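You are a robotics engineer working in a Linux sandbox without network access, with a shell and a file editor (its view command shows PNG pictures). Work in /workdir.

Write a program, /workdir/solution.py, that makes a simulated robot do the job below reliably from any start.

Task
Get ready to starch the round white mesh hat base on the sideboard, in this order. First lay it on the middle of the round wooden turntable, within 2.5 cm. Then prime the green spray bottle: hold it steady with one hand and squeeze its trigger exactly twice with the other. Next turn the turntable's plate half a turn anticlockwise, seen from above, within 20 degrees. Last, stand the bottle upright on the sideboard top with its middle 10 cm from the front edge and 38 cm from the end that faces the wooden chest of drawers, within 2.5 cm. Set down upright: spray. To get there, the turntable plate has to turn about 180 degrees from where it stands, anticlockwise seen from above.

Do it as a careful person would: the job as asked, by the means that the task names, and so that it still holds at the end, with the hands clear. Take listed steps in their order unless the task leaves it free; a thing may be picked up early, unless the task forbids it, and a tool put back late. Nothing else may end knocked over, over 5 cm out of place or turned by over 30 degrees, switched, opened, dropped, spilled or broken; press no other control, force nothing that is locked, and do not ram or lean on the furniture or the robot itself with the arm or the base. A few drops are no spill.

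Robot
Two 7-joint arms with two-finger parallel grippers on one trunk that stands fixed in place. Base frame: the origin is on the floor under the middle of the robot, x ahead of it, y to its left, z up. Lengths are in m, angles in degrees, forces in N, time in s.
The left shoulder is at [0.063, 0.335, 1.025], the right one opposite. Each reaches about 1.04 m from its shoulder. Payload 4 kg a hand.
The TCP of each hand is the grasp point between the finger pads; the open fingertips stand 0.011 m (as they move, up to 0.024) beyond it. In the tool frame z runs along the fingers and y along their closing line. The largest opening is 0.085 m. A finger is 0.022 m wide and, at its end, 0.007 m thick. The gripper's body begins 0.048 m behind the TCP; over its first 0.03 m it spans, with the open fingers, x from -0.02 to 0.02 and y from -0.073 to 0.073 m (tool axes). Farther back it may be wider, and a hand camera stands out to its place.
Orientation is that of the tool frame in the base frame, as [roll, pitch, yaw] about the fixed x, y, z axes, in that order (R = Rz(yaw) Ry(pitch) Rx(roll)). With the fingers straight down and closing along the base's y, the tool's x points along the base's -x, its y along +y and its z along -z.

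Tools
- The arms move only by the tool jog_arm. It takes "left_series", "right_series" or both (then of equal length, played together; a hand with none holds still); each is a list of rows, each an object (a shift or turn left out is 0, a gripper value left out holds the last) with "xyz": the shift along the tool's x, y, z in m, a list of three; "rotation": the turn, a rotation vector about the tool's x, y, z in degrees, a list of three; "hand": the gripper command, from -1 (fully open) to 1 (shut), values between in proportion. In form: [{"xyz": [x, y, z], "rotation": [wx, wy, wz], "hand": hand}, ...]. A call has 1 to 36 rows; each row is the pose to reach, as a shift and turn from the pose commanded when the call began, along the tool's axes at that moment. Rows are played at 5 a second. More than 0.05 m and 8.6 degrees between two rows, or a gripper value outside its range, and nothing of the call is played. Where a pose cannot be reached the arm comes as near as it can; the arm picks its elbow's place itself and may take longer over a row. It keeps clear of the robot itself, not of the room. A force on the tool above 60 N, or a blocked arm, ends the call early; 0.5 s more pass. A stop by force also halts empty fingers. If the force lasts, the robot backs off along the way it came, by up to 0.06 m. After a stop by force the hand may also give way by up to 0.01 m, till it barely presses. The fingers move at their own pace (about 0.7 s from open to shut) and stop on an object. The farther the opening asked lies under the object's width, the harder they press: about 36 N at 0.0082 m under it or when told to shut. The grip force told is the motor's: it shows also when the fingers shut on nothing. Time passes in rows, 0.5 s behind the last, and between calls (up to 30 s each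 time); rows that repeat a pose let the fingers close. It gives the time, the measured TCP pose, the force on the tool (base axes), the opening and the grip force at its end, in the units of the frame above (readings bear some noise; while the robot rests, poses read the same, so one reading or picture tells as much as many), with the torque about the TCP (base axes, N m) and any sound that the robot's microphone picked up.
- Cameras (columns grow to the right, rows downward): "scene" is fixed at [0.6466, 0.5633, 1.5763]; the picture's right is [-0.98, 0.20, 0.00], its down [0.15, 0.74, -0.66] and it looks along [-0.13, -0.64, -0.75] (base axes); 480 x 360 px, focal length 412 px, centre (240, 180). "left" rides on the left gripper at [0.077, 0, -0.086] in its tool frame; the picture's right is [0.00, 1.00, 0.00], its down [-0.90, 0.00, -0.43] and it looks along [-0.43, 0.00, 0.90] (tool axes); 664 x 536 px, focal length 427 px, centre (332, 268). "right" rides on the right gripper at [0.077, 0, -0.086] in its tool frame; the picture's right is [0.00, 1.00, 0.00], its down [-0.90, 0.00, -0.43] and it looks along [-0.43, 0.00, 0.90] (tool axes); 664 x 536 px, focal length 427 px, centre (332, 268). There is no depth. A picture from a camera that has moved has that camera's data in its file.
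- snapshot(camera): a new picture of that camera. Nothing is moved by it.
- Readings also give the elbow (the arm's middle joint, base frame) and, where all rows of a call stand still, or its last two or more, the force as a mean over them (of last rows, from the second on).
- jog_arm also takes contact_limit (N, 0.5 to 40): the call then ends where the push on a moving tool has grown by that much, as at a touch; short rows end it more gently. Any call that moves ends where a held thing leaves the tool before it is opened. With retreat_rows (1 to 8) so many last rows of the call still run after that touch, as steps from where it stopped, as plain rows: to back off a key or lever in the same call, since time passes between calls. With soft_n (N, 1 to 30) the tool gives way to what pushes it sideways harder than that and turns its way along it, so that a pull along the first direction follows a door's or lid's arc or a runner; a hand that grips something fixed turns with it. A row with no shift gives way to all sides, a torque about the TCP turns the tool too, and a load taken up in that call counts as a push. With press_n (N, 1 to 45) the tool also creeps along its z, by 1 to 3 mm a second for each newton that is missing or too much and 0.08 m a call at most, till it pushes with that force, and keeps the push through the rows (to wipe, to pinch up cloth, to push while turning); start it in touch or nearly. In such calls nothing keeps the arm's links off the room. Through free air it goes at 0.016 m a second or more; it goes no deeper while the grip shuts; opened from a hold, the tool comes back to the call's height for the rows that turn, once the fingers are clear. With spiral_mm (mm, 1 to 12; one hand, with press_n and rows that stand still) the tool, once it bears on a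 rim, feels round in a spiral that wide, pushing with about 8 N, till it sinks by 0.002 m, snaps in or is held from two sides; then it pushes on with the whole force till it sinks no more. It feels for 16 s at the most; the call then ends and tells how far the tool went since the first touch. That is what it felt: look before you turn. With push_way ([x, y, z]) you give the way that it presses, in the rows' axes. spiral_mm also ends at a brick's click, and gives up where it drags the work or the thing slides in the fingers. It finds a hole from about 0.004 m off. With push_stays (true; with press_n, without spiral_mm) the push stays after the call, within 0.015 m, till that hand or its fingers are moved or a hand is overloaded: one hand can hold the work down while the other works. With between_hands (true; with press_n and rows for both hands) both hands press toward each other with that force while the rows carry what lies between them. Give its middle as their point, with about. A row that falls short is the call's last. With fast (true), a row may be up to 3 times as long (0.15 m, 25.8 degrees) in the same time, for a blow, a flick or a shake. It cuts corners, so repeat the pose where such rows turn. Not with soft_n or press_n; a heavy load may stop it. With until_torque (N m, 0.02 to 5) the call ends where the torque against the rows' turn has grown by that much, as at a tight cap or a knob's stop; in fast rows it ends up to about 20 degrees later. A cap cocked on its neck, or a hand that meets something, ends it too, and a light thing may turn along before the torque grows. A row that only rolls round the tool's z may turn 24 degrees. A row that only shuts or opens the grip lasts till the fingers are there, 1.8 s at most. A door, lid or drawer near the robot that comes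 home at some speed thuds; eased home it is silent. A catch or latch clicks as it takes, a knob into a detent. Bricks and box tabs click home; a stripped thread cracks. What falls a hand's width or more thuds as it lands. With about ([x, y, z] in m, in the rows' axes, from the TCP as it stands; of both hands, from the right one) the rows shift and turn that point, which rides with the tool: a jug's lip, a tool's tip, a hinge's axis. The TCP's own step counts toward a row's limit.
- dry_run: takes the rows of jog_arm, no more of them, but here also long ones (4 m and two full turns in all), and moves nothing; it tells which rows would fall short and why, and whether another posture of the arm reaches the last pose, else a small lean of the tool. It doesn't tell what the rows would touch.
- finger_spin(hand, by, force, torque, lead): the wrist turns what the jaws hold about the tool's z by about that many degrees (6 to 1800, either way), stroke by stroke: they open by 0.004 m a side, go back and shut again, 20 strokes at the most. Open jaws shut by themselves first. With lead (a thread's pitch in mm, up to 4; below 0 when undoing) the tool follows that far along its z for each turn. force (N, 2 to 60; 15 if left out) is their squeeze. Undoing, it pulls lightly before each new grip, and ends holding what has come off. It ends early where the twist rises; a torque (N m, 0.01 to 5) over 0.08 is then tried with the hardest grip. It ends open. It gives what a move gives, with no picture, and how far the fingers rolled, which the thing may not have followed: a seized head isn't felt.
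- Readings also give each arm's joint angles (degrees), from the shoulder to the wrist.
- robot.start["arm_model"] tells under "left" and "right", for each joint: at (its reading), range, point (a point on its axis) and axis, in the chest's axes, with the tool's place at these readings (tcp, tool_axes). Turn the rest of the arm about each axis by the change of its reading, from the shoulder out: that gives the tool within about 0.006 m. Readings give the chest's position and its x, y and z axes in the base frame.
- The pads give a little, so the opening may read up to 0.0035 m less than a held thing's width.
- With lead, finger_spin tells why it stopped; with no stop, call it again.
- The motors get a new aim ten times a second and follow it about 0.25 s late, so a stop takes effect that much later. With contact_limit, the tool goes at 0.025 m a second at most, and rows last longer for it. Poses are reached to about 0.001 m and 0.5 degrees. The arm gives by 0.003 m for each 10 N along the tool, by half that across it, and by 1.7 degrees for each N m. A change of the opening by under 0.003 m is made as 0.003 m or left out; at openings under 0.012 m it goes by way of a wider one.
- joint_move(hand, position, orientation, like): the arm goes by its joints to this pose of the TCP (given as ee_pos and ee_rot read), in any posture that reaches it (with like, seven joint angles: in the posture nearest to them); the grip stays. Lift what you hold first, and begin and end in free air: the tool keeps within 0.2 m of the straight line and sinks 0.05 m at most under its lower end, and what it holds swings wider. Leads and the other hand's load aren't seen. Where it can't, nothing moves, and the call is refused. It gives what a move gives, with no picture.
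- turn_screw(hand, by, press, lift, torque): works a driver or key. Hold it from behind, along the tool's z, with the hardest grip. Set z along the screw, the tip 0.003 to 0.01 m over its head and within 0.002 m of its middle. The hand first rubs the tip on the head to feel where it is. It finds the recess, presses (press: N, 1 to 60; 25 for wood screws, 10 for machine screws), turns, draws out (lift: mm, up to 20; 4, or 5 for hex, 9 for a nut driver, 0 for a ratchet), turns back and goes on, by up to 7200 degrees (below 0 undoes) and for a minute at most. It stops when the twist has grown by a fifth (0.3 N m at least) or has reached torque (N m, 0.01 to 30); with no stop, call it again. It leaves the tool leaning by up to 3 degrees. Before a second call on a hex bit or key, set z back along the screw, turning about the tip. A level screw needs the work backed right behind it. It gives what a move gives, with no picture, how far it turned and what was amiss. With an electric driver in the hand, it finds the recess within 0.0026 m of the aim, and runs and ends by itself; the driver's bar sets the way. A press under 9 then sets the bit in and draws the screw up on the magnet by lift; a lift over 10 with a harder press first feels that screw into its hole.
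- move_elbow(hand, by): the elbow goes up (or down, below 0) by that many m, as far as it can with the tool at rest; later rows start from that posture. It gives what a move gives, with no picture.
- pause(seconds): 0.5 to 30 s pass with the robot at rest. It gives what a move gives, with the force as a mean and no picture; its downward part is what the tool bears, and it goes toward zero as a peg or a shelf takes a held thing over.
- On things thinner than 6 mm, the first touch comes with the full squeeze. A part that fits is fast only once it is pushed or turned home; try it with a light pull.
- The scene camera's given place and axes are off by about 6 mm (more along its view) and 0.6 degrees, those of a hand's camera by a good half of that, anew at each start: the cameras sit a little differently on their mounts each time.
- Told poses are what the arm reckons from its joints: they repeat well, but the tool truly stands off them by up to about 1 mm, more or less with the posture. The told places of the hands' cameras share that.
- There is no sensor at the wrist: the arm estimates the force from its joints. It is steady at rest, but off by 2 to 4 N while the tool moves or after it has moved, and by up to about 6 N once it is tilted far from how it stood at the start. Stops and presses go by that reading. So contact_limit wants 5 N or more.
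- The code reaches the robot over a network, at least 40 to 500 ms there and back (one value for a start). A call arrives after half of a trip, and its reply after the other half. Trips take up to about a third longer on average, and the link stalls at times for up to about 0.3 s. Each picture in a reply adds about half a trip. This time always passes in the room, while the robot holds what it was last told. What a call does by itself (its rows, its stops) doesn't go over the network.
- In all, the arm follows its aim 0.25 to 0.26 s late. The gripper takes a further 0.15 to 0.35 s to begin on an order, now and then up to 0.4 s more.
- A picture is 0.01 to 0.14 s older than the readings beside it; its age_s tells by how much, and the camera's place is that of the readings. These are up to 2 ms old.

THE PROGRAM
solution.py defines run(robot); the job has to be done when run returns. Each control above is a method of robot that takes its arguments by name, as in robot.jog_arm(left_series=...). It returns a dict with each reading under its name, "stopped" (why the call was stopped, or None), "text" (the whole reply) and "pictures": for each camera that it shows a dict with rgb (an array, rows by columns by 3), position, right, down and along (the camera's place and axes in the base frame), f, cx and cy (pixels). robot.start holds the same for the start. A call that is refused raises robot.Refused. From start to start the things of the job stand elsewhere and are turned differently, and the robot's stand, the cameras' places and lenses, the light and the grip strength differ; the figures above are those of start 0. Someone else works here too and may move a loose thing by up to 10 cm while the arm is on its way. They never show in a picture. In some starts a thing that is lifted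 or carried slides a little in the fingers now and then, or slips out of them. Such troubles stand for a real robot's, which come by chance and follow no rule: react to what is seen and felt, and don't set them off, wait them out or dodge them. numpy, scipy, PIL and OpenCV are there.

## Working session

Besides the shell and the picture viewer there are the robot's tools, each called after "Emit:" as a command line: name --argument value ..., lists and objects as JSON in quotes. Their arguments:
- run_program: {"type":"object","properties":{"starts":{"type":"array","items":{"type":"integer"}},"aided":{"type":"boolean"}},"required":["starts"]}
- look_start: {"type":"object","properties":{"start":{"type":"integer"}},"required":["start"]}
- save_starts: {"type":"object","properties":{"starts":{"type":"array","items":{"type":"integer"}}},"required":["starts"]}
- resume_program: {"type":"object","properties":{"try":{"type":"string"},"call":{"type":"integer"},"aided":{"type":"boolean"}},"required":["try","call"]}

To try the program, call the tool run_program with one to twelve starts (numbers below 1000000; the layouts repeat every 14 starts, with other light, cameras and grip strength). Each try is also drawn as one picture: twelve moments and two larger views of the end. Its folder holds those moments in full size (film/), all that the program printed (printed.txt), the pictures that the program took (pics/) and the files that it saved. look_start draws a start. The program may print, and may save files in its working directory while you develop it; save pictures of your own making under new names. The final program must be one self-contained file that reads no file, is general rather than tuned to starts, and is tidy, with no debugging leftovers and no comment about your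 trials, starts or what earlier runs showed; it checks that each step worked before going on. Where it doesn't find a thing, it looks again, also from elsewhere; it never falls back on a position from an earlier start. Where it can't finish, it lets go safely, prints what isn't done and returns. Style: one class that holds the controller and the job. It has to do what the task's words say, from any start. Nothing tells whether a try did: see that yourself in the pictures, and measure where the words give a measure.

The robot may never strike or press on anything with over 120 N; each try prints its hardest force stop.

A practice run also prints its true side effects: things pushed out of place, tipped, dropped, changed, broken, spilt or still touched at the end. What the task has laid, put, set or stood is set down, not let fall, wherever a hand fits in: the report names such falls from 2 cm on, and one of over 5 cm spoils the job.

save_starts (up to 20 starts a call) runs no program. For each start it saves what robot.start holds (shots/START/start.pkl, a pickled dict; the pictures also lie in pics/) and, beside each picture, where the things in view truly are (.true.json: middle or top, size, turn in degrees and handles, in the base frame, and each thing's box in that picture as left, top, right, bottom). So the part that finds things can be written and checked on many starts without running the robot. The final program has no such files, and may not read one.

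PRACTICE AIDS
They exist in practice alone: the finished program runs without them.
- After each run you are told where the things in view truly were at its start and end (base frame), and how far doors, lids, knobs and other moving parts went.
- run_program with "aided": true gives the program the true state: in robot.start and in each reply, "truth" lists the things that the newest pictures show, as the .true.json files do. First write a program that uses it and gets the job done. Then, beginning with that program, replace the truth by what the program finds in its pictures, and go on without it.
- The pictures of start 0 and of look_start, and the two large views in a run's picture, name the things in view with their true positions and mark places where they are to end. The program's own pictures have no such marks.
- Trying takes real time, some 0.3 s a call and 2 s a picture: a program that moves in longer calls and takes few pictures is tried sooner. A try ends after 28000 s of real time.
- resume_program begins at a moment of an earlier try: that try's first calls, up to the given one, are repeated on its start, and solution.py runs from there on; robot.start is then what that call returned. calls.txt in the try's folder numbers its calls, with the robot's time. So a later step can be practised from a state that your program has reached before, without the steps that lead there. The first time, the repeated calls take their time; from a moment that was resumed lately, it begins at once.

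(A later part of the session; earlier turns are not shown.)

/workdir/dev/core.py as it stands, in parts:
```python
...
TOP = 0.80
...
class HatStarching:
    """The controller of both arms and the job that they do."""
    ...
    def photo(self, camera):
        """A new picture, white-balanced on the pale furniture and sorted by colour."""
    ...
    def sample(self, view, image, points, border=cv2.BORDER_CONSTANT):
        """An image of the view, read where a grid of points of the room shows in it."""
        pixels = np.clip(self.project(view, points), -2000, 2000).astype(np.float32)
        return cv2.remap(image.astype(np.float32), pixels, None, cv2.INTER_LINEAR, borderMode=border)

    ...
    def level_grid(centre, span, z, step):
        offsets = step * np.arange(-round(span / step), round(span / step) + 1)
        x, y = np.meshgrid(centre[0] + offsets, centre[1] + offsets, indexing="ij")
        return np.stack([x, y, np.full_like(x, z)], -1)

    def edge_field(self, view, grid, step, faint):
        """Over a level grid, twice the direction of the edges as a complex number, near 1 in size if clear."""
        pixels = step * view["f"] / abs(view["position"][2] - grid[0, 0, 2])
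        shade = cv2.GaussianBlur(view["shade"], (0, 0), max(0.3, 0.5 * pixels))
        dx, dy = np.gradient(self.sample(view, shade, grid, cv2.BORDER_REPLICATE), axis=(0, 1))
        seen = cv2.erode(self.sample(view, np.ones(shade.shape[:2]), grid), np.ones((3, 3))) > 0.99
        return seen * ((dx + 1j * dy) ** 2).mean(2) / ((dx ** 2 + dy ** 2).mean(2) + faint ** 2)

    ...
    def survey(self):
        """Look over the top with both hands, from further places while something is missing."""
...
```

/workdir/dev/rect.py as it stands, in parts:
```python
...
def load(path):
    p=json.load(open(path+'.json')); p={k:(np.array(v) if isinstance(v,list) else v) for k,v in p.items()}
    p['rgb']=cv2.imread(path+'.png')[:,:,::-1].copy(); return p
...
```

```bash
cd /workdir; cat dev/core.py
```

```text
"""Get a hat base ready for starching.

Lay it on the turntable, prime the spray bottle, turn the plate half a turn and
stand the bottle at its place. Lengths are in m, angles in degrees.

A hand's pose is [x, y, z, tilt_x, tilt_y, spin]: the TCP, the lean of the fingers
from straight down toward +x and +y, and the direction of the hand's camera about
the vertical. The spin is never wrapped, so that it tells how far the wrist is wound.
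"""
import itertools

import cv2
import numpy as np
from scipy.optimize import minimize
from scipy.spatial.transform import Rotation

# The robot.
HANDS = {"left": 1, "right": -1}
SHOULDER = np.array([0.063, 0.335, 1.025])
WRIST_TO_TCP = 0.31
WRIST_REACH = 0.712
OPEN = 0.0853

# The sideboard, and the bottle's place from its front edge and its end.
TOP = 0.80
DEPTH = 0.42
SAFE_Z = TOP + 0.30
BOTTLE_PLACE = (0.10, -0.38)

# Round things: radius and height.
PLATE = (0.109, 0.034)
HAT = (0.056, 0.029)
JAR = (0.049, 0.180)
TIMER = (0.030, 0.062)
KNOB = (0.009, 0.058)
KNOB_ORBIT = 0.095

# The hat base is wider than the jaws: the shut fingers of both hands pinch its wall.
PINCH_LEAN = 25
PINCH_HEIGHT = 0.016
PINCH_CLEAR = 0.067
PINCH_TIGHT = 0.047

# The bottle, from the foot of its axis, with x from the nozzle toward the tail.
BOTTLE_MIDDLE = -0.005
BOTTLE_LIFT = 0.010
HEAD_HEIGHT = 0.214
HEAD_GAPS = (0.019, 0.029)
TRIGGER_HEIGHT = 0.162
COLLAR_BACK = 0.0165
TRIGGER_FREE_GAP = 0.064
TRIGGER_HOME_GAP = 0.052

# From where both hands look over the top: x, y, z and the forward lean.
OUTLOOKS = (
    {"left": (0.58, 0.22, 1.20, 32), "right": (0.58, -0.12, 1.20, 32)},
    {"left": (0.56, 0.12, 1.22, 52), "right": (0.56, -0.24, 1.22, 52)},
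    {"left": (0.60, 0.32, 1.24, 40), "right": (0.60, -0.02, 1.24, 40)},
    {"left": (0.52, 0.02, 1.24, 34), "right": (0.58, -0.34, 1.24, 40)},
)


class HatStarching:
    """The controller of both arms and the job that they do."""

    def __init__(self, robot):
        self.robot = robot
        self.reading = robot.start
        self.aim = {hand: np.array([0, 0, 0, 0, 0, -180.0 * side]) for hand, side in HANDS.items()}
        for hand in HANDS:
            self.adopt_pose(hand)
        self.white = {}
        self.bottle_parts = self.bottle_shape()
        self.board = None         # the sideboard's front corner at the chest: x, y, yaw
        self.cloth_edge = None    # how far along the sideboard the pressing board begins
        self.plate = None         # x, y
        self.knob = None          # its direction from the plate's middle
        self.hat = None           # x, y and the height of what it lies on
        self.bottle = None        # x, y, yaw
        self.jar = None
        self.timer = None
        self.grip = None          # of the right hand on the bottle's head: heading from the bottle's, lean
        self.squeezes = 0

    # ------------------------------------------------------------------ geometry

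    @staticmethod
    def turned(vector, angle):
        c, s = np.cos(np.radians(angle)), np.sin(np.radians(angle))
        return np.asarray(vector, float) @ np.array([[c, s], [-s, c]])

    @staticmethod
    def wrapped(angle):
        return (angle + 180) % 360 - 180

    @staticmethod
    def bearing(vector):
        return np.degrees(np.arctan2(vector[1], vector[0]))

    @staticmethod
    def axes(pose):
        """The tool's axes, as columns, for one pose or for many."""
        pose = np.asarray(pose, float)
        zero = np.zeros_like(pose[..., 0])
        tilt = Rotation.from_rotvec(np.stack([pose[..., 4], -pose[..., 3], zero], -1), degrees=True)
        spin = Rotation.from_rotvec(np.stack([zero, zero, pose[..., 5]], -1), degrees=True)
        return (tilt * spin).as_matrix() * [1, -1, -1]

    def pose_at(self, point, tilt, spin, tool_point=(0, 0, 0)):
        """The pose that brings a point of the tool to a point of the room."""
        pose = np.array([*point, *tilt, spin], float)
        pose[:3] -= self.axes(pose) @ tool_point
        return pose

    def shifted(self, pose, up=0.0, back=0.0):
        """The pose raised, and drawn back along its fingers."""
        pose = pose.copy()
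        pose[:3] += [0, 0, up] - back * self.axes(pose)[:, 2]
        return pose

    def within(self, frame, points):
        """Points of the room's plan in a frame (x, y, yaw)."""
        return self.turned(np.asarray(points)[..., :2] - frame[:2], -frame[2])

    def outside(self, frame, points):
        """Points of a frame (x, y, yaw) in the room's plan."""
        return frame[:2] + self.turned(points, frame[2])

    # -------------------------------------------------------------------- motion

    def adopt_pose(self, hand):
        """Take the measured pose as the one from which the next rows start."""
        axes = Rotation.from_euler("xyz", self.reading[hand + "_ee_rot"], degrees=True).as_matrix()
        lean = np.degrees(np.arccos(np.clip(-axes[2, 2], -1, 1)))
        pose = np.array([*self.reading[hand + "_ee_pos"], *self.turned([lean, 0], self.bearing(axes[:, 2])), 0])
        spin = -self.bearing(self.axes(pose).T @ axes[:, 0])
        pose[5] = self.aim[hand][5] + self.wrapped(spin - self.aim[hand][5])
        self.aim[hand] = pose

    def miss(self, hand):
        return np.linalg.norm(np.array(self.reading[hand + "_ee_pos"]) - self.aim[hand][:3])

    def gap(self, hand):
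        return self.reading[hand + "_finger_gap"]

    def rows(self, hand, poses, gaps):
        origin, axes = self.aim[hand][:3], self.axes(self.aim[hand])
        rows = []
        for pose, gap in zip(poses, gaps):
            turn = Rotation.from_matrix(axes.T @ self.axes(pose)).as_rotvec(degrees=True)
            rows.append({"xyz": ((pose[:3] - origin) @ axes).tolist(), "rotation": turn.tolist()})
            if gap is not None:
                rows[-1]["hand"] = float(np.clip(1 - 2 * gap / OPEN, -1, 1))
        return rows

    def play(self, paths, gaps=None, **options):
        """Play a pose a row for each hand named; tell whether the hands got through."""
        count = len(next(iter(paths.values())))
        gaps = {hand: np.broadcast_to((gaps or {}).get(hand), count) for hand in paths}
        for part in np.array_split(np.arange(count), -(-count // 22)):
            series = {hand + "_series": self.rows(hand, np.asarray(path)[part], gaps[hand][part])
                      for hand, path in paths.items()}
            self.reading = self.robot.jog_arm(**series, **options)
            for hand, path in paths.items():
                self.aim[hand] = np.array(path[part[-1]])
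            short = any(key.split()[0] in paths and "out of reach" in key for key in self.reading)
            if self.reading["stopped"] or short or max(map(self.miss, paths)) > 0.012:
                for hand in paths:
                    self.adopt_pose(hand)
                return False
        return True

    def move(self, *goals, step=0.04, gaps=None, **options):
        """Go in straight legs through the goals, each of which gives a pose for the same hands."""
        paths = {hand: [self.aim[hand]] for hand in goals[0]}
        for goal in goals:
            legs = {hand: (path[-1], goal[hand] - path[-1]) for hand, path in paths.items()}
            size = max(max(np.linalg.norm(leg[:3]) / step, np.linalg.norm(leg[3:5]) / 7.5 + abs(leg[5]) / 8)
                       for _, leg in legs.values())
            count = max(1, int(np.ceil(size)))
            for hand, (start, leg) in legs.items():
                paths[hand] += [start + leg * k / count for k in range(1, count + 1)]
        return self.play({hand: path[1:] for hand, path in paths.items()}, gaps, **options)

    def travel(self, goal, gaps=None):
        """Take empty hands up, across above all the things, and down to the goal."""
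        def aloft(poses):
            return {hand: self.shifted(poses[hand], up=max(0, SAFE_Z - poses[hand][2])) for hand in goal}

        for _ in range(2):
            for hand in goal:
                if self.miss(hand) > 0.002:
                    self.adopt_pose(hand)
            if self.move(aloft(self.aim), aloft(goal), goal, gaps=gaps):
                return True
        return False

    def set_gap(self, hand, gap):
        self.play({hand: [self.aim[hand]] * 3}, {hand: gap})

    def park(self, hand):
        self.travel({hand: np.array([0.45, 0.30 * HANDS[hand], 1.18, 25, 0, 0])}, {hand: OPEN})

    # ----------------------------------------------------------------- clearance

    @staticmethod
    def hand_balls(gap):
        """Balls (x, y, z, radius; tool frame) that cover a hand and its wrist."""
        spread = gap / OPEN
        tip = 0.011 + 0.013 * np.sqrt(max(0.0, 1 - spread ** 2))
        balls = [(0, 0, z, 0.041) for z in np.arange(-0.33, -0.11, 0.03)]
        balls += [(-0.042, 0, -0.103, 0.026), (0.080, 0, -0.101, 0.025)]
        for side in (1, -1):
            balls += [(x, side * (gap / 2 + 0.004), tip - 0.004, 0.005) for x in (-0.007, 0.007)]
            balls += [(x, side * (gap / 2 + 0.006), tip - z, 0.008) for x in (-0.004, 0.004) for z in (0.015, 0.028)]
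            balls += [(0, side * (gap / 2 + 0.017), tip - 0.052, 0.018),
                      (0, side * (0.046 + 0.012 * spread), -0.062 - 0.016 * spread, 0.019),
                      (0, side * 0.018, -0.075, 0.024), (0.060, side * 0.027, -0.153, 0.025)]
        return np.array(balls)

    def posts(self, skip):
        """The known things as upright cylinders: x, y, radius and the z of the top."""
        posts = []
        for name, (radius, height) in (("plate", PLATE), ("jar", JAR), ("timer", TIMER)):
            if name not in skip and getattr(self, name) is not None:
                posts.append((*getattr(self, name), radius + 0.001, TOP + height))
        if "knob" not in skip:
            posts.append((*self.knob_point(self.knob)[:2], KNOB[0] + 0.001, TOP + sum(KNOB)))
        if "hat" not in skip:
            posts.append((*self.hat[:2], HAT[0] + 0.003, self.hat[2] + HAT[1]))
        if "bottle" not in skip:
            posts += [(*self.outside(self.bottle, [x, 0]), radius, TOP + 0.225)
                      for x, radius in ((-0.044, 0.016), (-0.014, 0.027), (0.014, 0.027))]
        return np.array(posts)

    def clearance(self, points, radii, skip):
        """For each row of balls, the least room to the things, the wall and the chest of drawers."""
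        def distance(aside, above):
            return np.hypot(np.maximum(aside, 0), np.maximum(above, 0)) + np.minimum(np.maximum(aside, above), 0)

        posts = self.posts(skip)
        aside = np.linalg.norm(points[..., None, :2] - posts[:, :2], axis=-1) - posts[:, 2]
        room = distance(aside, points[..., None, 2] - posts[:, 3]).min(-1)
        inward, along = np.moveaxis(self.within(self.board, points), -1, 0)
        room = np.minimum(room, DEPTH + 0.01 - inward)
        room = np.minimum(room, distance(np.maximum(0.09 - along, -0.05 - inward), points[..., 2] - TOP - 0.27))
        if self.cloth_edge is not None:
            room = np.minimum(room, distance(along - self.cloth_edge, points[..., 2] - TOP - 0.02))
        return (room - radii).min(-1)

    def hand_room(self, hand, poses, gap, skip=()):
        """For each pose, the hand's clearance; far below zero where the arm does not reach it."""
        poses = np.array(poses)
        axes, balls = self.axes(poses), self.hand_balls(gap)
        points = poses[:, None, :3] + balls[:, :3] @ axes.transpose(0, 2, 1)
        wrists = poses[:, :3] - WRIST_TO_TCP * axes[:, :, 2]
        reached = np.linalg.norm(wrists - SHOULDER * [1, HANDS[hand], 1], axis=1) < WRIST_REACH
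        return np.where(reached, self.clearance(points, balls[:, 3], skip), -1.0)

    @staticmethod
    def crowding(room):
        """The cost of a way with these clearances: none from 25 mm on, 1 at a touch, and rising."""
        lack = np.maximum(0, 1 - np.asarray(room) / 0.025) ** 2
        return 0.7 * lack.max() + 0.3 * lack.mean()

    # -------------------------------------------------------------------- vision

    def photo(self, camera):
        """A new picture, white-balanced on the pale furniture and sorted by colour."""
        view = dict(self.robot.snapshot(camera=camera)["pictures"][camera])
        rgb = cv2.GaussianBlur(view["rgb"].astype(np.float32), (0, 0), 0.8) + 1
        if camera not in self.white:
            pixels = rgb[:330].reshape(-1, 3)
            pale = pixels[(pixels.min(1) > 0.64 * pixels.max(1)) & (pixels.max(1) > 70)]
            self.white[camera] = 3 * np.median(pale / pale.sum(1, keepdims=True), 0)
        rgb /= self.white[camera]
        r, g, b = np.moveaxis(rgb / rgb.sum(2, keepdims=True), 2, 0)
        lit = rgb.max(2) > 25
        orange = lit & (b < 0.17) & (g > 0.26) & (r > g + 0.08)
        view["shade"] = np.log(rgb + 10)
        view["colours"] = {
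            "green": (rgb[..., 1] > 14) & (g > 0.40) & (g > r + 0.07),
            "orange": orange,
            "red": lit & (g < 0.25) & (r > 0.48),
            "wood": lit & ~orange & (r - b > 0.11) & (g > 0.29) & (r > g),
            "pale": (rgb.max(2) > 50) & (r - b < 0.04) & (r - b > -0.09) & (abs(g - 0.333) < 0.025),
            "dark": rgb.max(2) < 60,
        }
        return view

    @staticmethod
    def project(view, points):
        rays = points - view["position"]
        depth = np.maximum(rays @ view["along"], 1e-3)
        return np.stack([view["cx"] - 0.5 + view["f"] * (rays @ view["right"]) / depth,
                         view["cy"] - 0.5 + view["f"] * (rays @ view["down"]) / depth], -1)

    def sample(self, view, image, points, border=cv2.BORDER_CONSTANT):
        """An image of the view, read where a grid of points of the room shows in it."""
        pixels = np.clip(self.project(view, points), -2000, 2000).astype(np.float32)
        return cv2.remap(image.astype(np.float32), pixels, None, cv2.INTER_LINEAR, borderMode=border)

    @staticmethod
    def level_grid(centre, span, z, step):
        offsets = step * np.arange(-round(span / step), round(span / step) + 1)
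        x, y = np.meshgrid(centre[0] + offsets, centre[1] + offsets, indexing="ij")
        return np.stack([x, y, np.full_like(x, z)], -1)

    def edge_field(self, view, grid, step, faint):
        """Over a level grid, twice the direction of the edges as a complex number, near 1 in size if clear."""
        pixels = step * view["f"] / abs(view["position"][2] - grid[0, 0, 2])
        shade = cv2.GaussianBlur(view["shade"], (0, 0), max(0.3, 0.5 * pixels))
        dx, dy = np.gradient(self.sample(view, shade, grid, cv2.BORDER_REPLICATE), axis=(0, 1))
        seen = cv2.erode(self.sample(view, np.ones(shade.shape[:2]), grid), np.ones((3, 3))) > 0.99
        return seen * ((dx + 1j * dy) ** 2).mean(2) / ((dx ** 2 + dy ** 2).mean(2) + faint ** 2)

    def disc_scores(self, view, grid, step, radius, colour):
        """How well a level disc of this size and colour fits at each point of the grid, from 0 to 1."""
        def gathered(image, kernel):
            return cv2.filter2D(image.astype(np.float32), -1, kernel.astype(np.float32),
                                borderType=cv2.BORDER_CONSTANT)

        offsets = self.level_grid((0, 0), radius + 3 * step, 0, step) @ [1, 1j, 0]
        ring = np.exp(-0.5 * ((abs(offsets) - radius) / step) ** 2)
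        ring = ring / ring.sum() * np.exp(2j * np.angle(offsets))
        inner = abs(offsets) < 0.85 * radius
        edges = self.edge_field(view, grid, step, 0.02)
        outline = gathered(edges.real, ring.real) + gathered(edges.imag, ring.imag)
        filled = gathered(self.sample(view, view["colours"][colour], grid), inner / inner.sum())
        return np.maximum(outline, 0) * np.clip((filled - 0.3) / 0.3, 0, 1)

    def find_disc(self, views, radius, z, colour, near, span, least, step=0.002, orbit=None):
        """The middle of a level disc and how well it fits, or None. With orbit, it lies that far from near."""
        grid = self.level_grid(near, span + radius, z, step)
        away = np.linalg.norm(grid[..., :2] - near[:2], axis=-1)
        allowed = away < span if orbit is None else abs(away - orbit) < 0.008
        scores = [allowed * self.disc_scores(view, grid, step, radius, colour) for view in views]
        joint = cv2.GaussianBlur(sum(score ** 3 for score in scores), (0, 0), 0.003 / step)
        middle = grid[np.unravel_index(joint.argmax(), joint.shape)]
        close = np.linalg.norm(grid - middle, axis=-1) < 0.009
        peaks = np.array([(score * close).max() for score in scores])
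        if peaks.max() < least:
            return None
        places = []
        for score, peak in zip(scores, peaks):
            weight = np.maximum(score * close - 0.8 * peak, 0) + 1e-9 * close
            places.append(np.tensordot(weight, grid[..., :2], 2) / weight.sum())
        return np.average(places, 0, peaks ** 4), peaks.max()

    def find_board(self, views):
        """The corner of the top's front edge and of its end at the chest: the first lines out from the plate."""
        step = 0.002
        grid = self.level_grid(self.plate, 0.42, TOP, step)
        fields, weights = [], []
        for view in views:
            plain = cv2.erode((~view["colours"]["dark"]).astype(np.uint8), np.ones((9, 9)))
            fields.append(self.edge_field(view, grid, step, 0.008))
            weights.append(self.sample(view, plain, grid))

        def lines(yaw, front):
            inward, along = np.moveaxis(self.within(np.array([*self.plate, yaw]), grid), -1, 0)
            offset, band = (-inward, (along > -0.3) & (along < 0.1)) if front else (along, abs(inward - 0.03) < 0.13)
            band = band & (offset > PLATE[0] + 0.012) & (offset < 0.34)
            bins = np.round(offset[band] / step).astype(int)
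            across = np.exp(-2j * np.radians(yaw)) * (1 if front else -1)
            agree = count = 0
            for field, weight in zip(fields, weights):
                weight = weight[band] if front else field[band] != 0
                agree = agree + np.bincount(bins, (field[band] * across).real * weight)
                count = count + np.bincount(bins, weight)
            return agree / (count + 40)

        def first(profile):
            strong = np.flatnonzero(profile > max(0.2, 0.55 * profile.max()))
            return step * (strong[0] + profile[strong[0]:strong[0] + 4].argmax()) if len(strong) else None

        yaw = max(np.arange(-12, 13), key=lambda yaw: lines(yaw, True).max() + lines(yaw, False).max())
        front, end = first(lines(yaw, True)), first(lines(yaw, False))
        if front is None or end is None:
            return None
        board = np.array([*(self.plate + self.turned([-front, end], yaw)), yaw])
        chest = self.level_grid(self.outside(board, [0.15, 0.17]), 0.05, TOP, 0.01)
        wooden = max(self.sample(view, view["colours"]["wood"], chest).mean() for view in views)
        return board if wooden > 0.1 else None

    def find_cloth_edge(self, views):
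        """Where along the sideboard the pressing board begins, going by the red cloth on it."""
        grid = self.level_grid(self.outside(self.board, [0.2, -0.6]), 0.3, TOP + 0.02, 0.005)
        red = np.any([self.sample(view, view["colours"]["red"], grid) > 0.5 for view in views], 0)
        cloth = cv2.morphologyEx(red.astype(np.uint8), cv2.MORPH_OPEN, np.ones((21, 21))) > 0
        return self.within(self.board, grid[cloth])[:, 1].max() + 0.045 if cloth.any() else None

    @staticmethod
    def bottle_shape():
        """The bottle as convex parts, each a colour and its corner points."""
        def rounded(*levels, power=1.0):
            turn = np.linspace(0, 2 * np.pi, 20, endpoint=False)
            c, s = (np.sign(v) * abs(v) ** power for v in (np.cos(turn), np.sin(turn)))
            return np.vstack([np.column_stack([a * c, b * s, np.full(20, z)]) for a, b, z in levels])

        def slab(half, *outline):
            return np.array([(x, y, z) for x, z in outline for y in (-half, half)])

        return [
            ("green", rounded((0.040, 0.025, 0.004), (0.040, 0.025, 0.080), power=0.7)),
            ("green", rounded((0.040, 0.025, 0.080), (0.031, 0.020, 0.105), (0.015, 0.015, 0.135), power=0.85)),
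            ("green", rounded((0.014, 0.014, 0.135), (0.014, 0.014, 0.160))),
            ("orange", rounded((0.017, 0.017, 0.160), (0.017, 0.017, 0.180))),
            ("orange", rounded((0.011, 0.011, 0.180), (0.011, 0.011, 0.190))),
            ("orange", slab(0.0065, (-0.041, 0.200), (-0.030, 0.198), (-0.0385, 0.175), (-0.0465, 0.175))),
            ("orange", slab(0.0065, (-0.0465, 0.175), (-0.0385, 0.175), (-0.036, 0.154), (-0.042, 0.153))),
            ("white", slab(0.012, (-0.041, 0.202), (-0.041, 0.223), (0.030, 0.222), (0.040, 0.190), (0.0, 0.190))),
            ("orange", slab(0.008, (-0.059, 0.206), (-0.059, 0.222), (-0.042, 0.222), (-0.042, 0.206))),
        ]

    def bottle_overlap(self, view, place):
        """How well the upright bottle at this place covers the green and the orange of a view, from 0 to 1."""
        parts = [(colour, np.column_stack([self.outside(place, points[:, :2]), TOP + points[:, 2]]))
                 for colour, points in self.bottle_parts]
        parts.sort(key=lambda part: -np.linalg.norm(part[1].mean(0) - view["position"]))
        codes = {"green": 1, "orange": 2, "white": 0}
        drawn = np.zeros(view["shade"].shape[:2], np.uint8)
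        for colour, points in parts:
            pixels = np.clip(self.project(view, points), -4000, 4000)
            cv2.fillConvexPoly(drawn, cv2.convexHull(np.int32(16 * pixels)), codes[colour], shift=4)
        overlap = 0.0
        for colour in ("green", "orange"):
            seen, expected = view["colours"][colour], drawn == codes[colour]
            both = np.count_nonzero(seen & expected)
            unseen = np.count_nonzero(expected & ~view["colours"]["dark"] & ~seen)
            overlap += 0.5 * both / (np.count_nonzero(seen) + 0.5 * unseen + 50)
        return overlap

    def find_bottle(self, views, guess=None, least=0.55):
        """The bottle's place (x, y, yaw) if it stands upright in the views, else None."""
        def misfit(place):
            return -sum(self.bottle_overlap(view, place) for view in views)

        if guess is None:
            grid = self.level_grid((0.75, -0.1), 0.45, TOP, 0.005)
            votes = sum(self.sample(view, view["colours"][colour], grid + [0, 0, z]) for view in views
                        for colour, z in (("green", 0.05), ("green", 0.08), ("green", 0.11), ("green", 0.14),
                                          ("orange", 0.17)))
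            votes = cv2.GaussianBlur(votes, (0, 0), 1.5)
            foot = grid[np.unravel_index(votes.argmax(), votes.shape)][:2]
            guess = min((np.array([*foot, yaw]) for yaw in range(-180, 180, 20)), key=misfit)
        for size in (1.0, 0.3):
            simplex = guess + size * np.vstack([[0, 0, 0], np.diag([0.01, 0.01, 12.0])])
            guess = minimize(misfit, guess, method="Nelder-Mead",
                             options={"initial_simplex": simplex, "maxfev": 70}).x
        if max(self.bottle_overlap(view, guess) for view in views) < least:
            return None
        return np.array([*guess[:2], self.wrapped(guess[2])])

    def find_hat(self, views, near, span):
        """The hat base's middle and the height of what it lies on, or None."""
        finds = []
        for z in (TOP, TOP + PLATE[1]):
            found = self.find_disc(views, HAT[0], z + HAT[1], "pale", near, span, 0.3)
            if found and (np.linalg.norm(found[0] - self.plate) < PLATE[0]) == (z > TOP):
                finds.append((found[1], *found[0], z))
        return np.array(max(finds)[1:]) if finds else None

    def find_knob(self, views):
        found = self.find_disc(views, KNOB[0], TOP + KNOB[1], "wood", self.plate, PLATE[0], 0.3, 0.0008, KNOB_ORBIT)
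        return self.bearing(found[0] - self.plate) if found else None

    def knob_point(self, angle):
        return np.array([*(self.plate + self.turned([KNOB_ORBIT, 0], angle)), TOP + KNOB[1]])

    def read_views(self, views):
        """Place everything from views over the whole top; tell what is missing."""
        def disc(thing, colour, least):
            found = self.find_disc(views, thing[0], TOP + thing[1], colour, np.array([0.72, 0.0]), 0.48, least)
            return found[0] if found else None

        self.plate = disc(PLATE, "wood", 0.4)
        if self.plate is None:
            return "turntable"
        if self.board is None:
            self.board = self.find_board(views)
        if self.board is None:
            return "sideboard's edges"
        self.jar, self.timer = disc(JAR, "wood", 0.4), disc(TIMER, "red", 0.35)
        self.cloth_edge = self.find_cloth_edge(views)
        self.knob = self.find_knob(views)
        self.hat = self.find_hat(views, self.outside(self.board, [DEPTH / 2, -0.33]), 0.4)
        self.bottle = self.find_bottle(views)
        for name, place in (("turntable's knob", self.knob), ("hat base", self.hat), ("upright bottle", self.bottle)):
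            if place is None:
                return name
        return None

    def survey(self):
        """Look over the top with both hands, from further places while something is missing."""
        views = []
        for count, outlook in enumerate(OUTLOOKS, 1):
            self.travel({hand: np.array([*place, 0, 0]) for hand, place in outlook.items()},
                        dict.fromkeys(HANDS, OPEN))
            views += [self.photo(hand) for hand in HANDS]
            if count > 1:
                missing = self.read_views(views[-4:])
                if missing is None:
                    return
        raise RuntimeError(f"the {missing} could not be found")
```

```bash
cd /workdir; cat dev/t4.py; cat dev/base2.py; cat solution.py; cat dev/rect.py; cat dev/mont.py
```

```text
import pickle,glob,numpy as np,cv2,sys,time
sys.path.insert(0,'/workdir/dev')
from core import *
class Fake:
    def __init__(s,start): s.start=start
    def snapshot(s,camera): return {'pictures':{camera:s.pic}}
fs=sorted(glob.glob('/workdir/runs/*_start1[01]?/survey.pkl'),key=lambda f:f.split('start')[1])
for f in fs:
    d=pickle.load(open(f,'rb')); T=d['T']; r=Fake(d['start']); j=HatStarching(r); V=[]
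    for tag,c,p in d['pics']: r.pic=p; V.append(j.photo(c))
    Q=[]; fd=j.find_disc
    def spy(*a,**k):
        o=fd(*a,**k); Q.append(round(float(o[1]),2) if o else None); return o
    j.find_disc=spy
    t=time.time(); m=j.read_views(V)
    e=lambda a,b: None if a is None else np.round((np.array(a[:2])-np.array(b[:2]))*1000).astype(int).tolist()
    P=np.array(T['turntable']['top'][:2])
    print(f.split('start')[1][:3],m,'%.1fs'%(time.time()-t),'P',e(j.plate,P),'B',e(j.board,P+[-.17,.16]),None if j.board is None else j.board[2],'J',e(j.jar,T['wooden jar lid']['centre']),'T',e(j.timer,T['timer dial']['centre']),'H',e(j.hat,T['buckram hat base']['centre']),'S',e(j.bottle,np.array(T['starch spray']['centre'])+[.0095,0,0]),None if j.bottle is None else (round(j.bottle[2]),[round(j.bottle_overlap(v,j.bottle),2) for v in V]),'K',j.knob and round(j.knob),'C',j.cloth_edge and round(j.cloth_edge,2),Q)
import numpy as np, pickle
from scipy.spatial.transform import Rotation as Rot
A=np.array
def Rz(a): return Rot.from_euler('z',a,degrees=True).as_matrix()
def att(v):
    return Rot.from_rotvec([v[4],-v[3],0],degrees=True).as_matrix()@Rz(v[5])@np.diag([1.,-1,-1])
def pose(p,heading=0,pitch=0,spin=0):
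    return A([*p,pitch*np.cos(np.radians(heading)),pitch*np.sin(np.radians(heading)),spin],float)
def tip(gap): return 0.011+0.013*np.sqrt(max(0,1-(gap/0.085)**2))
class B:
    def __init__(s,robot):
        s.r=robot; s.last=robot.start; s.cmd={'left':A([0,0,0,0,0,-180.]),'right':A([0,0,0,0,0,180.])}; s.shots=[]
        for h in s.cmd: s.sync(h)
    def sync(s,h):
        R=Rot.from_euler('xyz',s.last[h+'_ee_rot'],degrees=True).as_matrix(); z=R[:,2]
        pitch=np.degrees(np.arccos(np.clip(-z[2],-1,1))); v=pose(s.last[h+'_ee_pos'],np.degrees(np.arctan2(z[1],z[0])),pitch,0)
        x=att(v).T@R[:,0]; sp=np.degrees(np.arctan2(-x[1],x[0])); o=s.cmd[h][5]
        v[5]=o+(sp-o+180)%360-180; s.cmd[h]=v
    def rows(s,h,poses,gap=None):
        p0=s.cmd[h][:3]; R0=att(s.cmd[h]); out=[]
        for i,v in enumerate(poses):
            d={'xyz':(R0.T@(v[:3]-p0)).tolist(),'rotation':Rot.from_matrix(R0.T@att(v)).as_rotvec(degrees=True).tolist()}
            if gap is not None: d['hand']=float(np.clip(1-2*(gap if np.isscalar(gap) else gap[i])/0.0853,-1,1))
            out.append(d)
        return out
    def move(s,goals,step=0.04,gap={},n=1,**kw):
        for h,v in goals.items():
            d=v-s.cmd[h]; n=max(n,int(np.ceil(np.linalg.norm(d[:3])/step)),int(np.ceil(np.linalg.norm(d[3:])/7.5)))
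        return s.play({h:[s.cmd[h]+(v-s.cmd[h])*k/n for k in range(1,n+1)] for h,v in goals.items()},gap,**kw)
    def play(s,paths,gap={},**kw):
        n=len(next(iter(paths.values())))
        for a in range(0,n,22):
            s.last=s.r.jog_arm(**{h+'_series':s.rows(h,P[a:a+22],gap.get(h) if gap.get(h) is None or np.isscalar(gap.get(h)) else gap[h][a:a+22]) for h,P in paths.items()},**kw)
            bad=False
            for h,P in paths.items():
                s.cmd[h]=P[a:a+22][-1].copy()
                e=A(s.last[h+'_ee_pos'])-s.cmd[h][:3]
                if s.verbose or s.last['stopped']: print(h[0],'t%.1f'%s.last['time'],'e',np.round(e*1000,1).tolist(),s.last[h+'_ee_pos'],'F',s.last[h+'_wrist_force'],'g',s.last[h+'_finger_gap'],s.last[h+'_gripper_force'],'q',np.round(s.last[h+'_joint angles']).astype(int).tolist(),s.last['stopped'] or '')
                if s.last['stopped'] or np.linalg.norm(e)>0.012: s.sync(h); bad=True
            ex={k:v for k,v in s.last.items() if k not in s.r.start and 'allow' not in k}
            if ex and s.verbose: print('   EXTRA',ex)
            if bad: break
        return s.last
    def grip(s,**g): return s.play({h:[s.cmd[h]]*2 for h in g},g)
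    def snap(s,c,tag=''):
        r=s.r.snapshot(camera=c); p=r['pictures'][c]
        s.T.update({t['name']:t for t in r.get('truth',[])}); return r
    T={}; verbose=True
import numpy as np, pickle
from scipy.spatial.transform import Rotation as Rot
A=np.array
def Rz(a): return Rot.from_euler('z',a,degrees=True).as_matrix()
def att(v):
    return Rot.from_rotvec([v[4],-v[3],0],degrees=True).as_matrix()@Rz(v[5])@np.diag([1.,-1,-1])
def pose(p,heading=0,pitch=0,spin=0):
    return A([*p,pitch*np.cos(np.radians(heading)),pitch*np.sin(np.radians(heading)),spin],float)
def tip(gap): return 0.011+0.013*np.sqrt(max(0,1-(gap/0.085)**2))
class B:
    def __init__(s,robot):
        s.r=robot; s.last=robot.start; s.cmd={'left':A([0,0,0,0,0,-180.]),'right':A([0,0,0,0,0,180.])}; s.shots=[]
        for h in s.cmd: s.sync(h)
    def sync(s,h):
        R=Rot.from_euler('xyz',s.last[h+'_ee_rot'],degrees=True).as_matrix(); z=R[:,2]
        pitch=np.degrees(np.arccos(np.clip(-z[2],-1,1))); v=pose(s.last[h+'_ee_pos'],np.degrees(np.arctan2(z[1],z[0])),pitch,0)
        x=att(v).T@R[:,0]; sp=np.degrees(np.arctan2(-x[1],x[0])); o=s.cmd[h][5]
        v[5]=o+(sp-o+180)%360-180; s.cmd[h]=v
    def rows(s,h,poses,gap=None):
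        p0=s.cmd[h][:3]; R0=att(s.cmd[h]); out=[]
        for i,v in enumerate(poses):
            d={'xyz':(R0.T@(v[:3]-p0)).tolist(),'rotation':Rot.from_matrix(R0.T@att(v)).as_rotvec(degrees=True).tolist()}
            if gap is not None: d['hand']=float(np.clip(1-2*(gap if np.isscalar(gap) else gap[i])/0.0853,-1,1))
            out.append(d)
        return out
    def move(s,goals,step=0.04,gap={},n=1,**kw):
        for h,v in goals.items():
            d=v-s.cmd[h]; n=max(n,int(np.ceil(np.linalg.norm(d[:3])/step)),int(np.ceil(np.linalg.norm(d[3:])/7.5)))
        return s.play({h:[s.cmd[h]+(v-s.cmd[h])*k/n for k in range(1,n+1)] for h,v in goals.items()},gap,**kw)
    def play(s,paths,gap={},**kw):
        n=len(next(iter(paths.values())))
        for a in range(0,n,22):
            s.last=s.r.jog_arm(**{h+'_series':s.rows(h,P[a:a+22],gap.get(h) if gap.get(h) is None or np.isscalar(gap.get(h)) else gap[h][a:a+22]) for h,P in paths.items()},**kw)
            bad=False
            for h,P in paths.items():
                s.cmd[h]=P[a:a+22][-1].copy()
                e=A(s.last[h+'_ee_pos'])-s.cmd[h][:3]
                if s.verbose or s.last['stopped']: print(h[0],'t%.1f'%s.last['time'],'e',np.round(e*1000,1).tolist(),s.last[h+'_ee_pos'],'F',s.last[h+'_wrist_force'],'g',s.last[h+'_finger_gap'],s.last[h+'_gripper_force'],'q',np.round(s.last[h+'_joint angles']).astype(int).tolist(),s.last['stopped'] or '')
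                if s.last['stopped'] or np.linalg.norm(e)>0.012: s.sync(h); bad=True
            ex={k:v for k,v in s.last.items() if k not in s.r.start and 'allow' not in k}
            if ex and s.verbose: print('   EXTRA',ex)
            if bad: break
        return s.last
    def grip(s,**g): return s.play({h:[s.cmd[h]]*2 for h in g},g)
    def snap(s,c,tag=''):
        r=s.r.snapshot(camera=c); p=r['pictures'][c]
        s.T.update({t['name']:t for t in r.get('truth',[])}); return r
    T={}; verbose=True
def run(robot):
    b=B(robot); b.T.update({t['name']:t for t in robot.start['truth']}); b.verbose=False; out=[]
    def look(tag):
        for c in('left','right'):
            r=b.snap(c); out.append((tag,c,r['pictures'][c]))
    b.move({'left':pose([0.45,0.25,1.22],0,0,-90),'right':pose([0.45,-0.25,1.22],0,0,90)})
    b.move({'left':pose([0.58,0.22,1.2],0,32,0),'right':pose([0.58,-0.12,1.2],0,32,0)}); look('A')
    b.move({'left':pose([0.56,0.12,1.22],0,52,0),'right':pose([0.56,-0.24,1.22],0,52,0)}); look('B')
    pickle.dump(dict(pics=out,T=b.T,start=robot.start),open('survey.pkl','wb'))
import numpy as np, cv2, json
def load(path):
    p=json.load(open(path+'.json')); p={k:(np.array(v) if isinstance(v,list) else v) for k,v in p.items()}
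    p['rgb']=cv2.imread(path+'.png')[:,:,::-1].copy(); return p
def proj(p,P):
    d=np.asarray(P)-p['position']; z=d@p['along']
    return np.stack([p['cx']+p['f']*(d@p['right'])/z,p['cy']+p['f']*(d@p['down'])/z],-1)
def rect(p,o,u,v,ur,vr,res=0.0004,grid=0.01):
    us=np.arange(ur[0],ur[1],res); vs=np.arange(vr[1],vr[0],-res)
    P=np.asarray(o)+us[None,:,None]*np.asarray(u)+vs[:,None,None]*np.asarray(v)
    q=(proj(p,P)-0.5).astype(np.float32)
    im=cv2.remap(p['rgb'],q[...,0],q[...,1],cv2.INTER_CUBIC)
    if grid:
        ov=im.copy()
        for a in np.arange(np.ceil(ur[0]/grid),ur[1]/grid):
            x=int(round((a*grid-ur[0])/res)); cv2.line(ov,(x,0),(x,im.shape[0]),(0,0,255),1)
        for a in np.arange(np.ceil(vr[0]/grid),vr[1]/grid):
            y=int(round((vr[1]-a*grid)/res)); cv2.line(ov,(0,y),(im.shape[1],y),(0,0,255),1)
        im=cv2.addWeighted(im,0.8,ov,0.2,0)
        for a in np.arange(np.ceil(ur[0]/grid),ur[1]/grid):
            x=int(round((a*grid-ur[0])/res))
            if a%2==0: cv2.putText(im,'%d'%round(a*grid*1000),(x-8,12),0,0.35,(255,255,0),1)
        for a in np.arange(np.ceil(vr[0]/grid),vr[1]/grid):
            y=int(round((vr[1]-a*grid)/res))
            if a%2==0: cv2.putText(im,'%d'%round(a*grid*1000),(0,y+4),0,0.35,(255,255,0),1)
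    return im
def save(name,ims):
    h=max(i.shape[0] for i in ims)
    cv2.imwrite(name,np.hstack([np.pad(i,((0,h-i.shape[0]),(0,4),(0,0))) for i in ims])[:,:,::-1])
import sys
from PIL import Image
out=sys.argv[1]; cols=int(sys.argv[2]); sc=float(sys.argv[3]); fs=sys.argv[4:]
ims=[Image.open(f).convert('RGB') for f in fs]
w=max(i.width for i in ims); h=max(i.height for i in ims)
W=Image.new('RGB',(w*cols,h*((len(ims)+cols-1)//cols)))
for j,im in enumerate(ims): W.paste(im,((j%cols)*w,(j//cols)*h))
W.resize((int(W.width*sc),int(W.height*sc)),Image.LANCZOS).save(out)
```

```bash
cd /workdir; python3 dev/t4.py; nproc; python3 - <<'E'
import pickle,glob,cv2,numpy as np
ims=[]
for s in (100,104,110):
    f=glob.glob(f'/workdir/runs/*_start{s}/survey.pkl')[0]
    d=pickle.load(open(f,'rb'))
    ims.append(np.hstack([p['rgb'] for t,c,p in d['pics']]))
im=np.vstack(ims)[:,:,::-1]
cv2.imwrite('dev/m.png',cv2.resize(im,None,fx=0.7,fy=0.7,interpolation=cv2.INTER_AREA))
E
```

```text
100 None 3.1s P [5, 1] B [56, 5] -2.0 J [1, -1] T [-3, -3] H [0, -1] S [1, -3] (177, [np.float64(0.26), np.float64(0.45), np.float64(0.56), np.float64(0.49)]) K -179 C -0.66 [0.87, 0.77, 0.89, 0.68, 0.77, 0.64]
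101 None 3.0s P [-6, 0] B [0, 2] 0.0 J [-2, -2] T [-1, -1] H [-5, -1] S [-4, -3] (-3, [np.float64(0.05), np.float64(0.77), np.float64(0.77), np.float64(0.74)]) K -179 C -0.65 [0.87, 0.78, 0.87, 0.65, 0.72, 0.67]
102 None 3.2s P [2, -6] B [4, -5] -1.0 J [1, -2] T [-2, 0] H [1, -2] S [-14, -4] (-137, [np.float64(0.34), np.float64(0.61), np.float64(0.49), np.float64(0.51)]) K 179 C -0.64 [0.87, 0.74, 0.9, 0.71, 0.7, 0.63]
103 None 3.2s P [1, -3] B [-1, 1] 0.0 J [-2, -7] T [-4, -6] H [-1, -6] S [-27, -4] (132, [np.float64(0.0), np.float64(0.63), np.float64(0.22), np.float64(0.48)]) K -178 C -0.67 [0.83, 0.75, 0.87, 0.67, 0.74, 0.66]
104 sideboard's edges 1.1s P [-1, -5] B None None J None T None H None S None None K None C None [0.87]
105 upright bottle 3.1s P [0, -6] B [-2, -6] 0.0 J [-1, -1] T [-1, 2] H [0, 2] S None None K -179 C -0.64 [0.86, 0.77, 0.9, 0.75, 0.73, 0.63]
106 None 2.9s P [-3, -1] B [-1, -3] 0.0 J [-4, -2] T [-3, 3] H [0, 0] S [-3, -3] (-4, [np.float64(0.0), np.float64(0.86), np.float64(0.81), np.float64(0.77)]) K -179 C -0.64 [0.87, 0.75, 0.89, 0.67, 0.77, 0.65]
107 None 3.3s P [-2, 2] B [-4, 4] 0.0 J [-2, 2] T [-3, 5] H [-2, 2] S [-2, 2] (-2, [np.float64(0.29), np.float64(0.82), np.float64(0.76), np.float64(0.78)]) K -179 C -0.65 [0.87, 0.77, 0.88, 0.69, 0.72, 0.59]
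108 None 3.1s P [-4, -3] B [-4, -7] 0.0 J [-6, 0] T [-2, -2] H [-3, -1] S [-2, 1] (3, [np.float64(0.62), np.float64(0.83), np.float64(0.73), np.float64(0.82)]) K -178 C -0.64 [0.85, 0.77, 0.89, 0.73, 0.72, 0.72]
109 None 3.2s P [1, -1] B [3, -3] 0.0 J [2, 4] T [-2, 4] H [2, 2] S [3, 0] (-3, [np.float64(0.0), np.float64(0.82), np.float64(0.41), np.float64(0.8)]) K -178 C -0.64 [0.86, 0.78, 0.85, 0.56, 0.75, 0.66]
110 sideboard's edges 0.9s P [1, 4] B None None J None T None H None S None None K None C None [0.86]
111 None 3.0s P [-1, -2] B [-3, -4] 0.0 J [-1, -3] T [-5, 2] H [-2, -1] S [-4, 0] (-1, [np.float64(0.15), np.float64(0.68), np.float64(0.67), np.float64(0.65)]) K -180 C -0.64 [0.83, 0.8, 0.87, 0.7, 0.76, 0.65]
112 None 3.0s P [1, -2] B [1, -6] 0.0 J [1, 1] T [-1, 1] H [2, 0] S [1, -1] (-2, [np.float64(0.0), np.float64(0.81), np.float64(0.42), np.float64(0.78)]) K -180 C -0.64 [0.88, 0.79, 0.89, 0.64, 0.74, 0.58]
113 upright bottle 3.2s P [-3, 2] B [-1, 2] 0.0 J [-3, 2] T [2, 2] H [3, 1] S None None K -179 C -0.65 [0.87, 0.72, 0.9, 0.71, 0.77, 0.69]
2
```

View /workdir/dev/m.png

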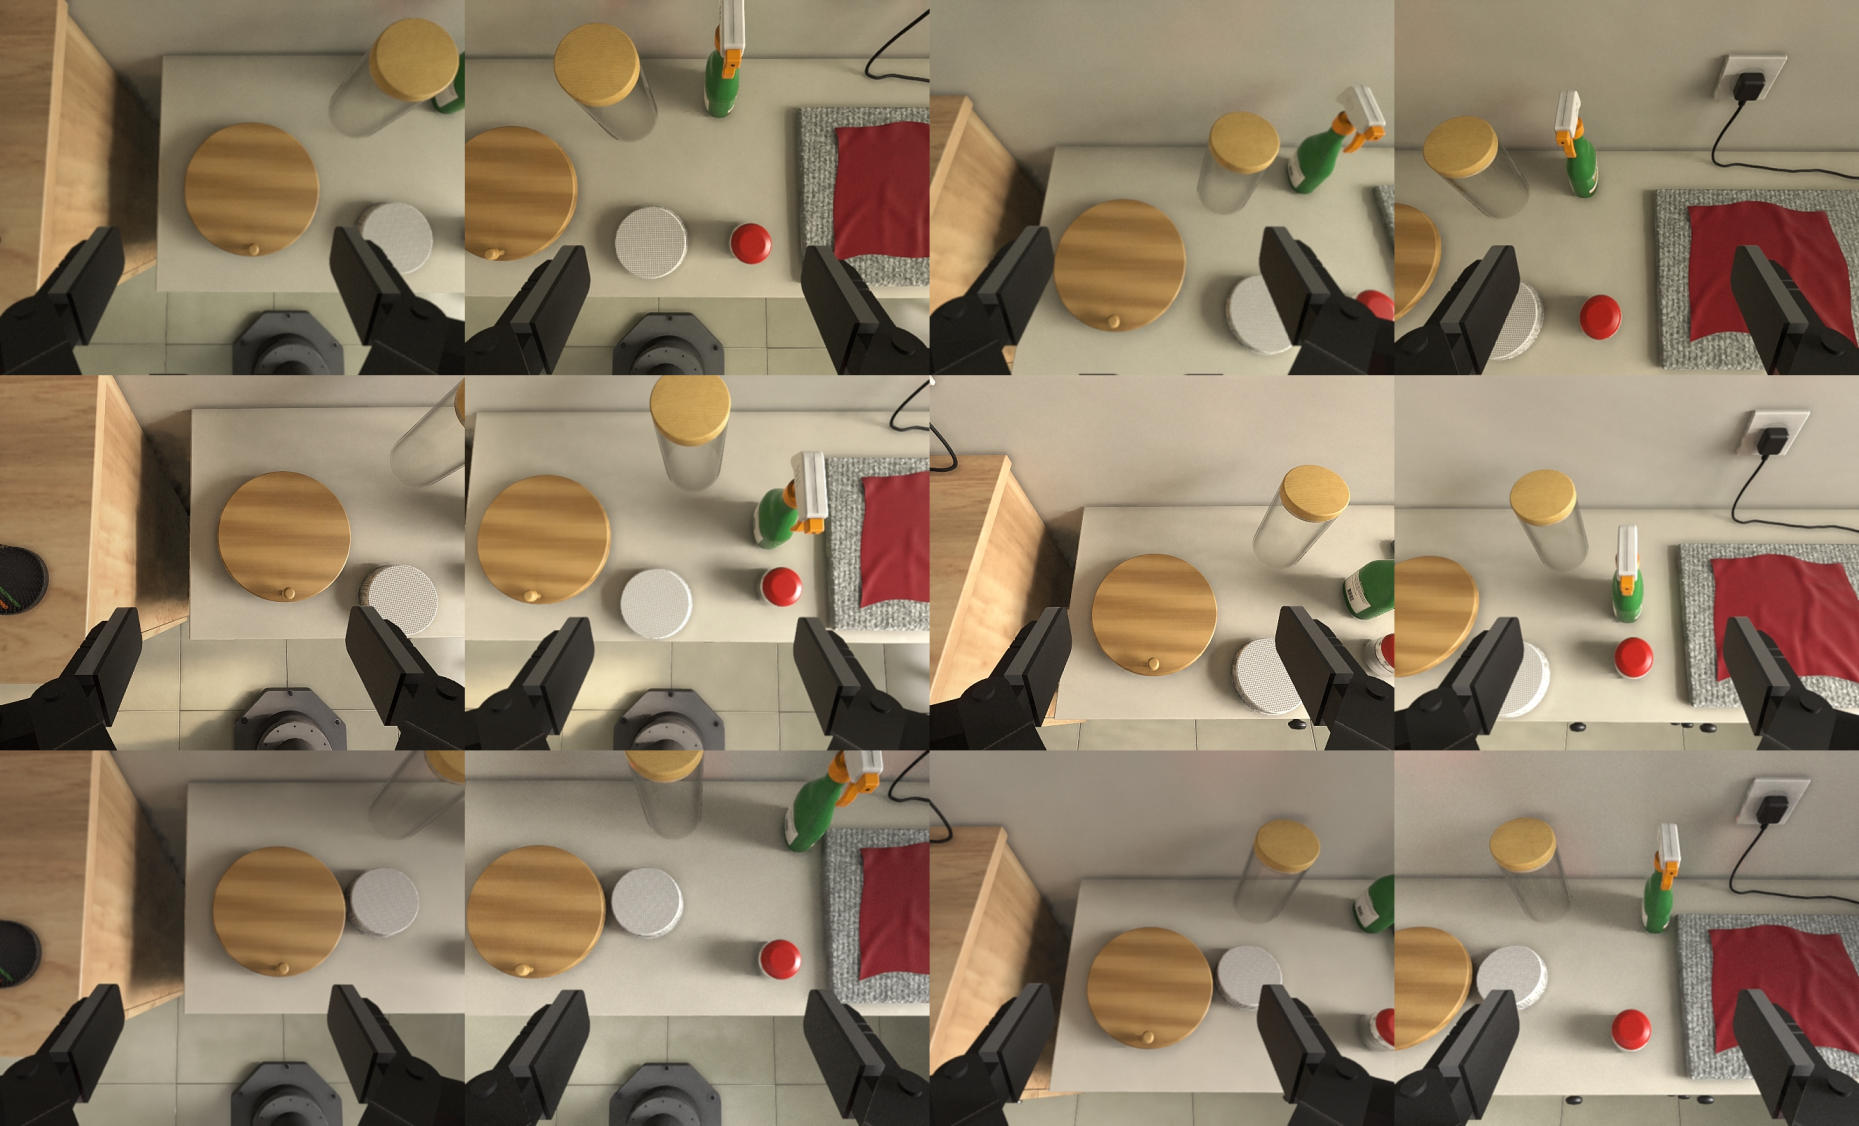

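```bash
cd /workdir; cat > dev/t5.py <<'E'
import pickle,glob,numpy as np,cv2,sys,time
sys.path.insert(0,'/workdir/dev')
from core import *
class Fake:
    def __init__(s,start): s.start=start
    def snapshot(s,camera): return {'pictures':{camera:s.pic}}
fs=sorted(glob.glob('/workdir/runs/*_start1[01]?/survey.pkl'),key=lambda f:f.split('start')[1])
out=[]
for f in fs:
    if f.split('start')[1][:3] not in('100','104','110'): continue
    d=pickle.load(open(f,'rb')); T=d['T']; r=Fake(d['start']); j=HatStarching(r); V=[]
    for tag,c,p in d['pics']: r.pic=p; V.append(j.photo(c))
    P=np.array(T['turntable']['top'][:2]); j.plate=P
    grid=j.level_grid(P,0.42,TOP,0.002)
    row=[]
    for v in V:
        e=j.edge_field(v,grid,0.002,0.008)
        im=np.dstack([np.clip(e.real,0,1),np.clip(-e.real,0,1),j.sample(v,v['colours']['wood'],grid)*0.5+0.5*j.sample(v,v['colours']['dark'],grid)])
        row.append(np.uint8(255*im[::-1,::-1]))
    out.append(np.hstack(row))
cv2.imwrite('dev/m.png',np.vstack(out)[:,:,::-1])
E
python3 dev/t5.py
```

```text
(no output)
```

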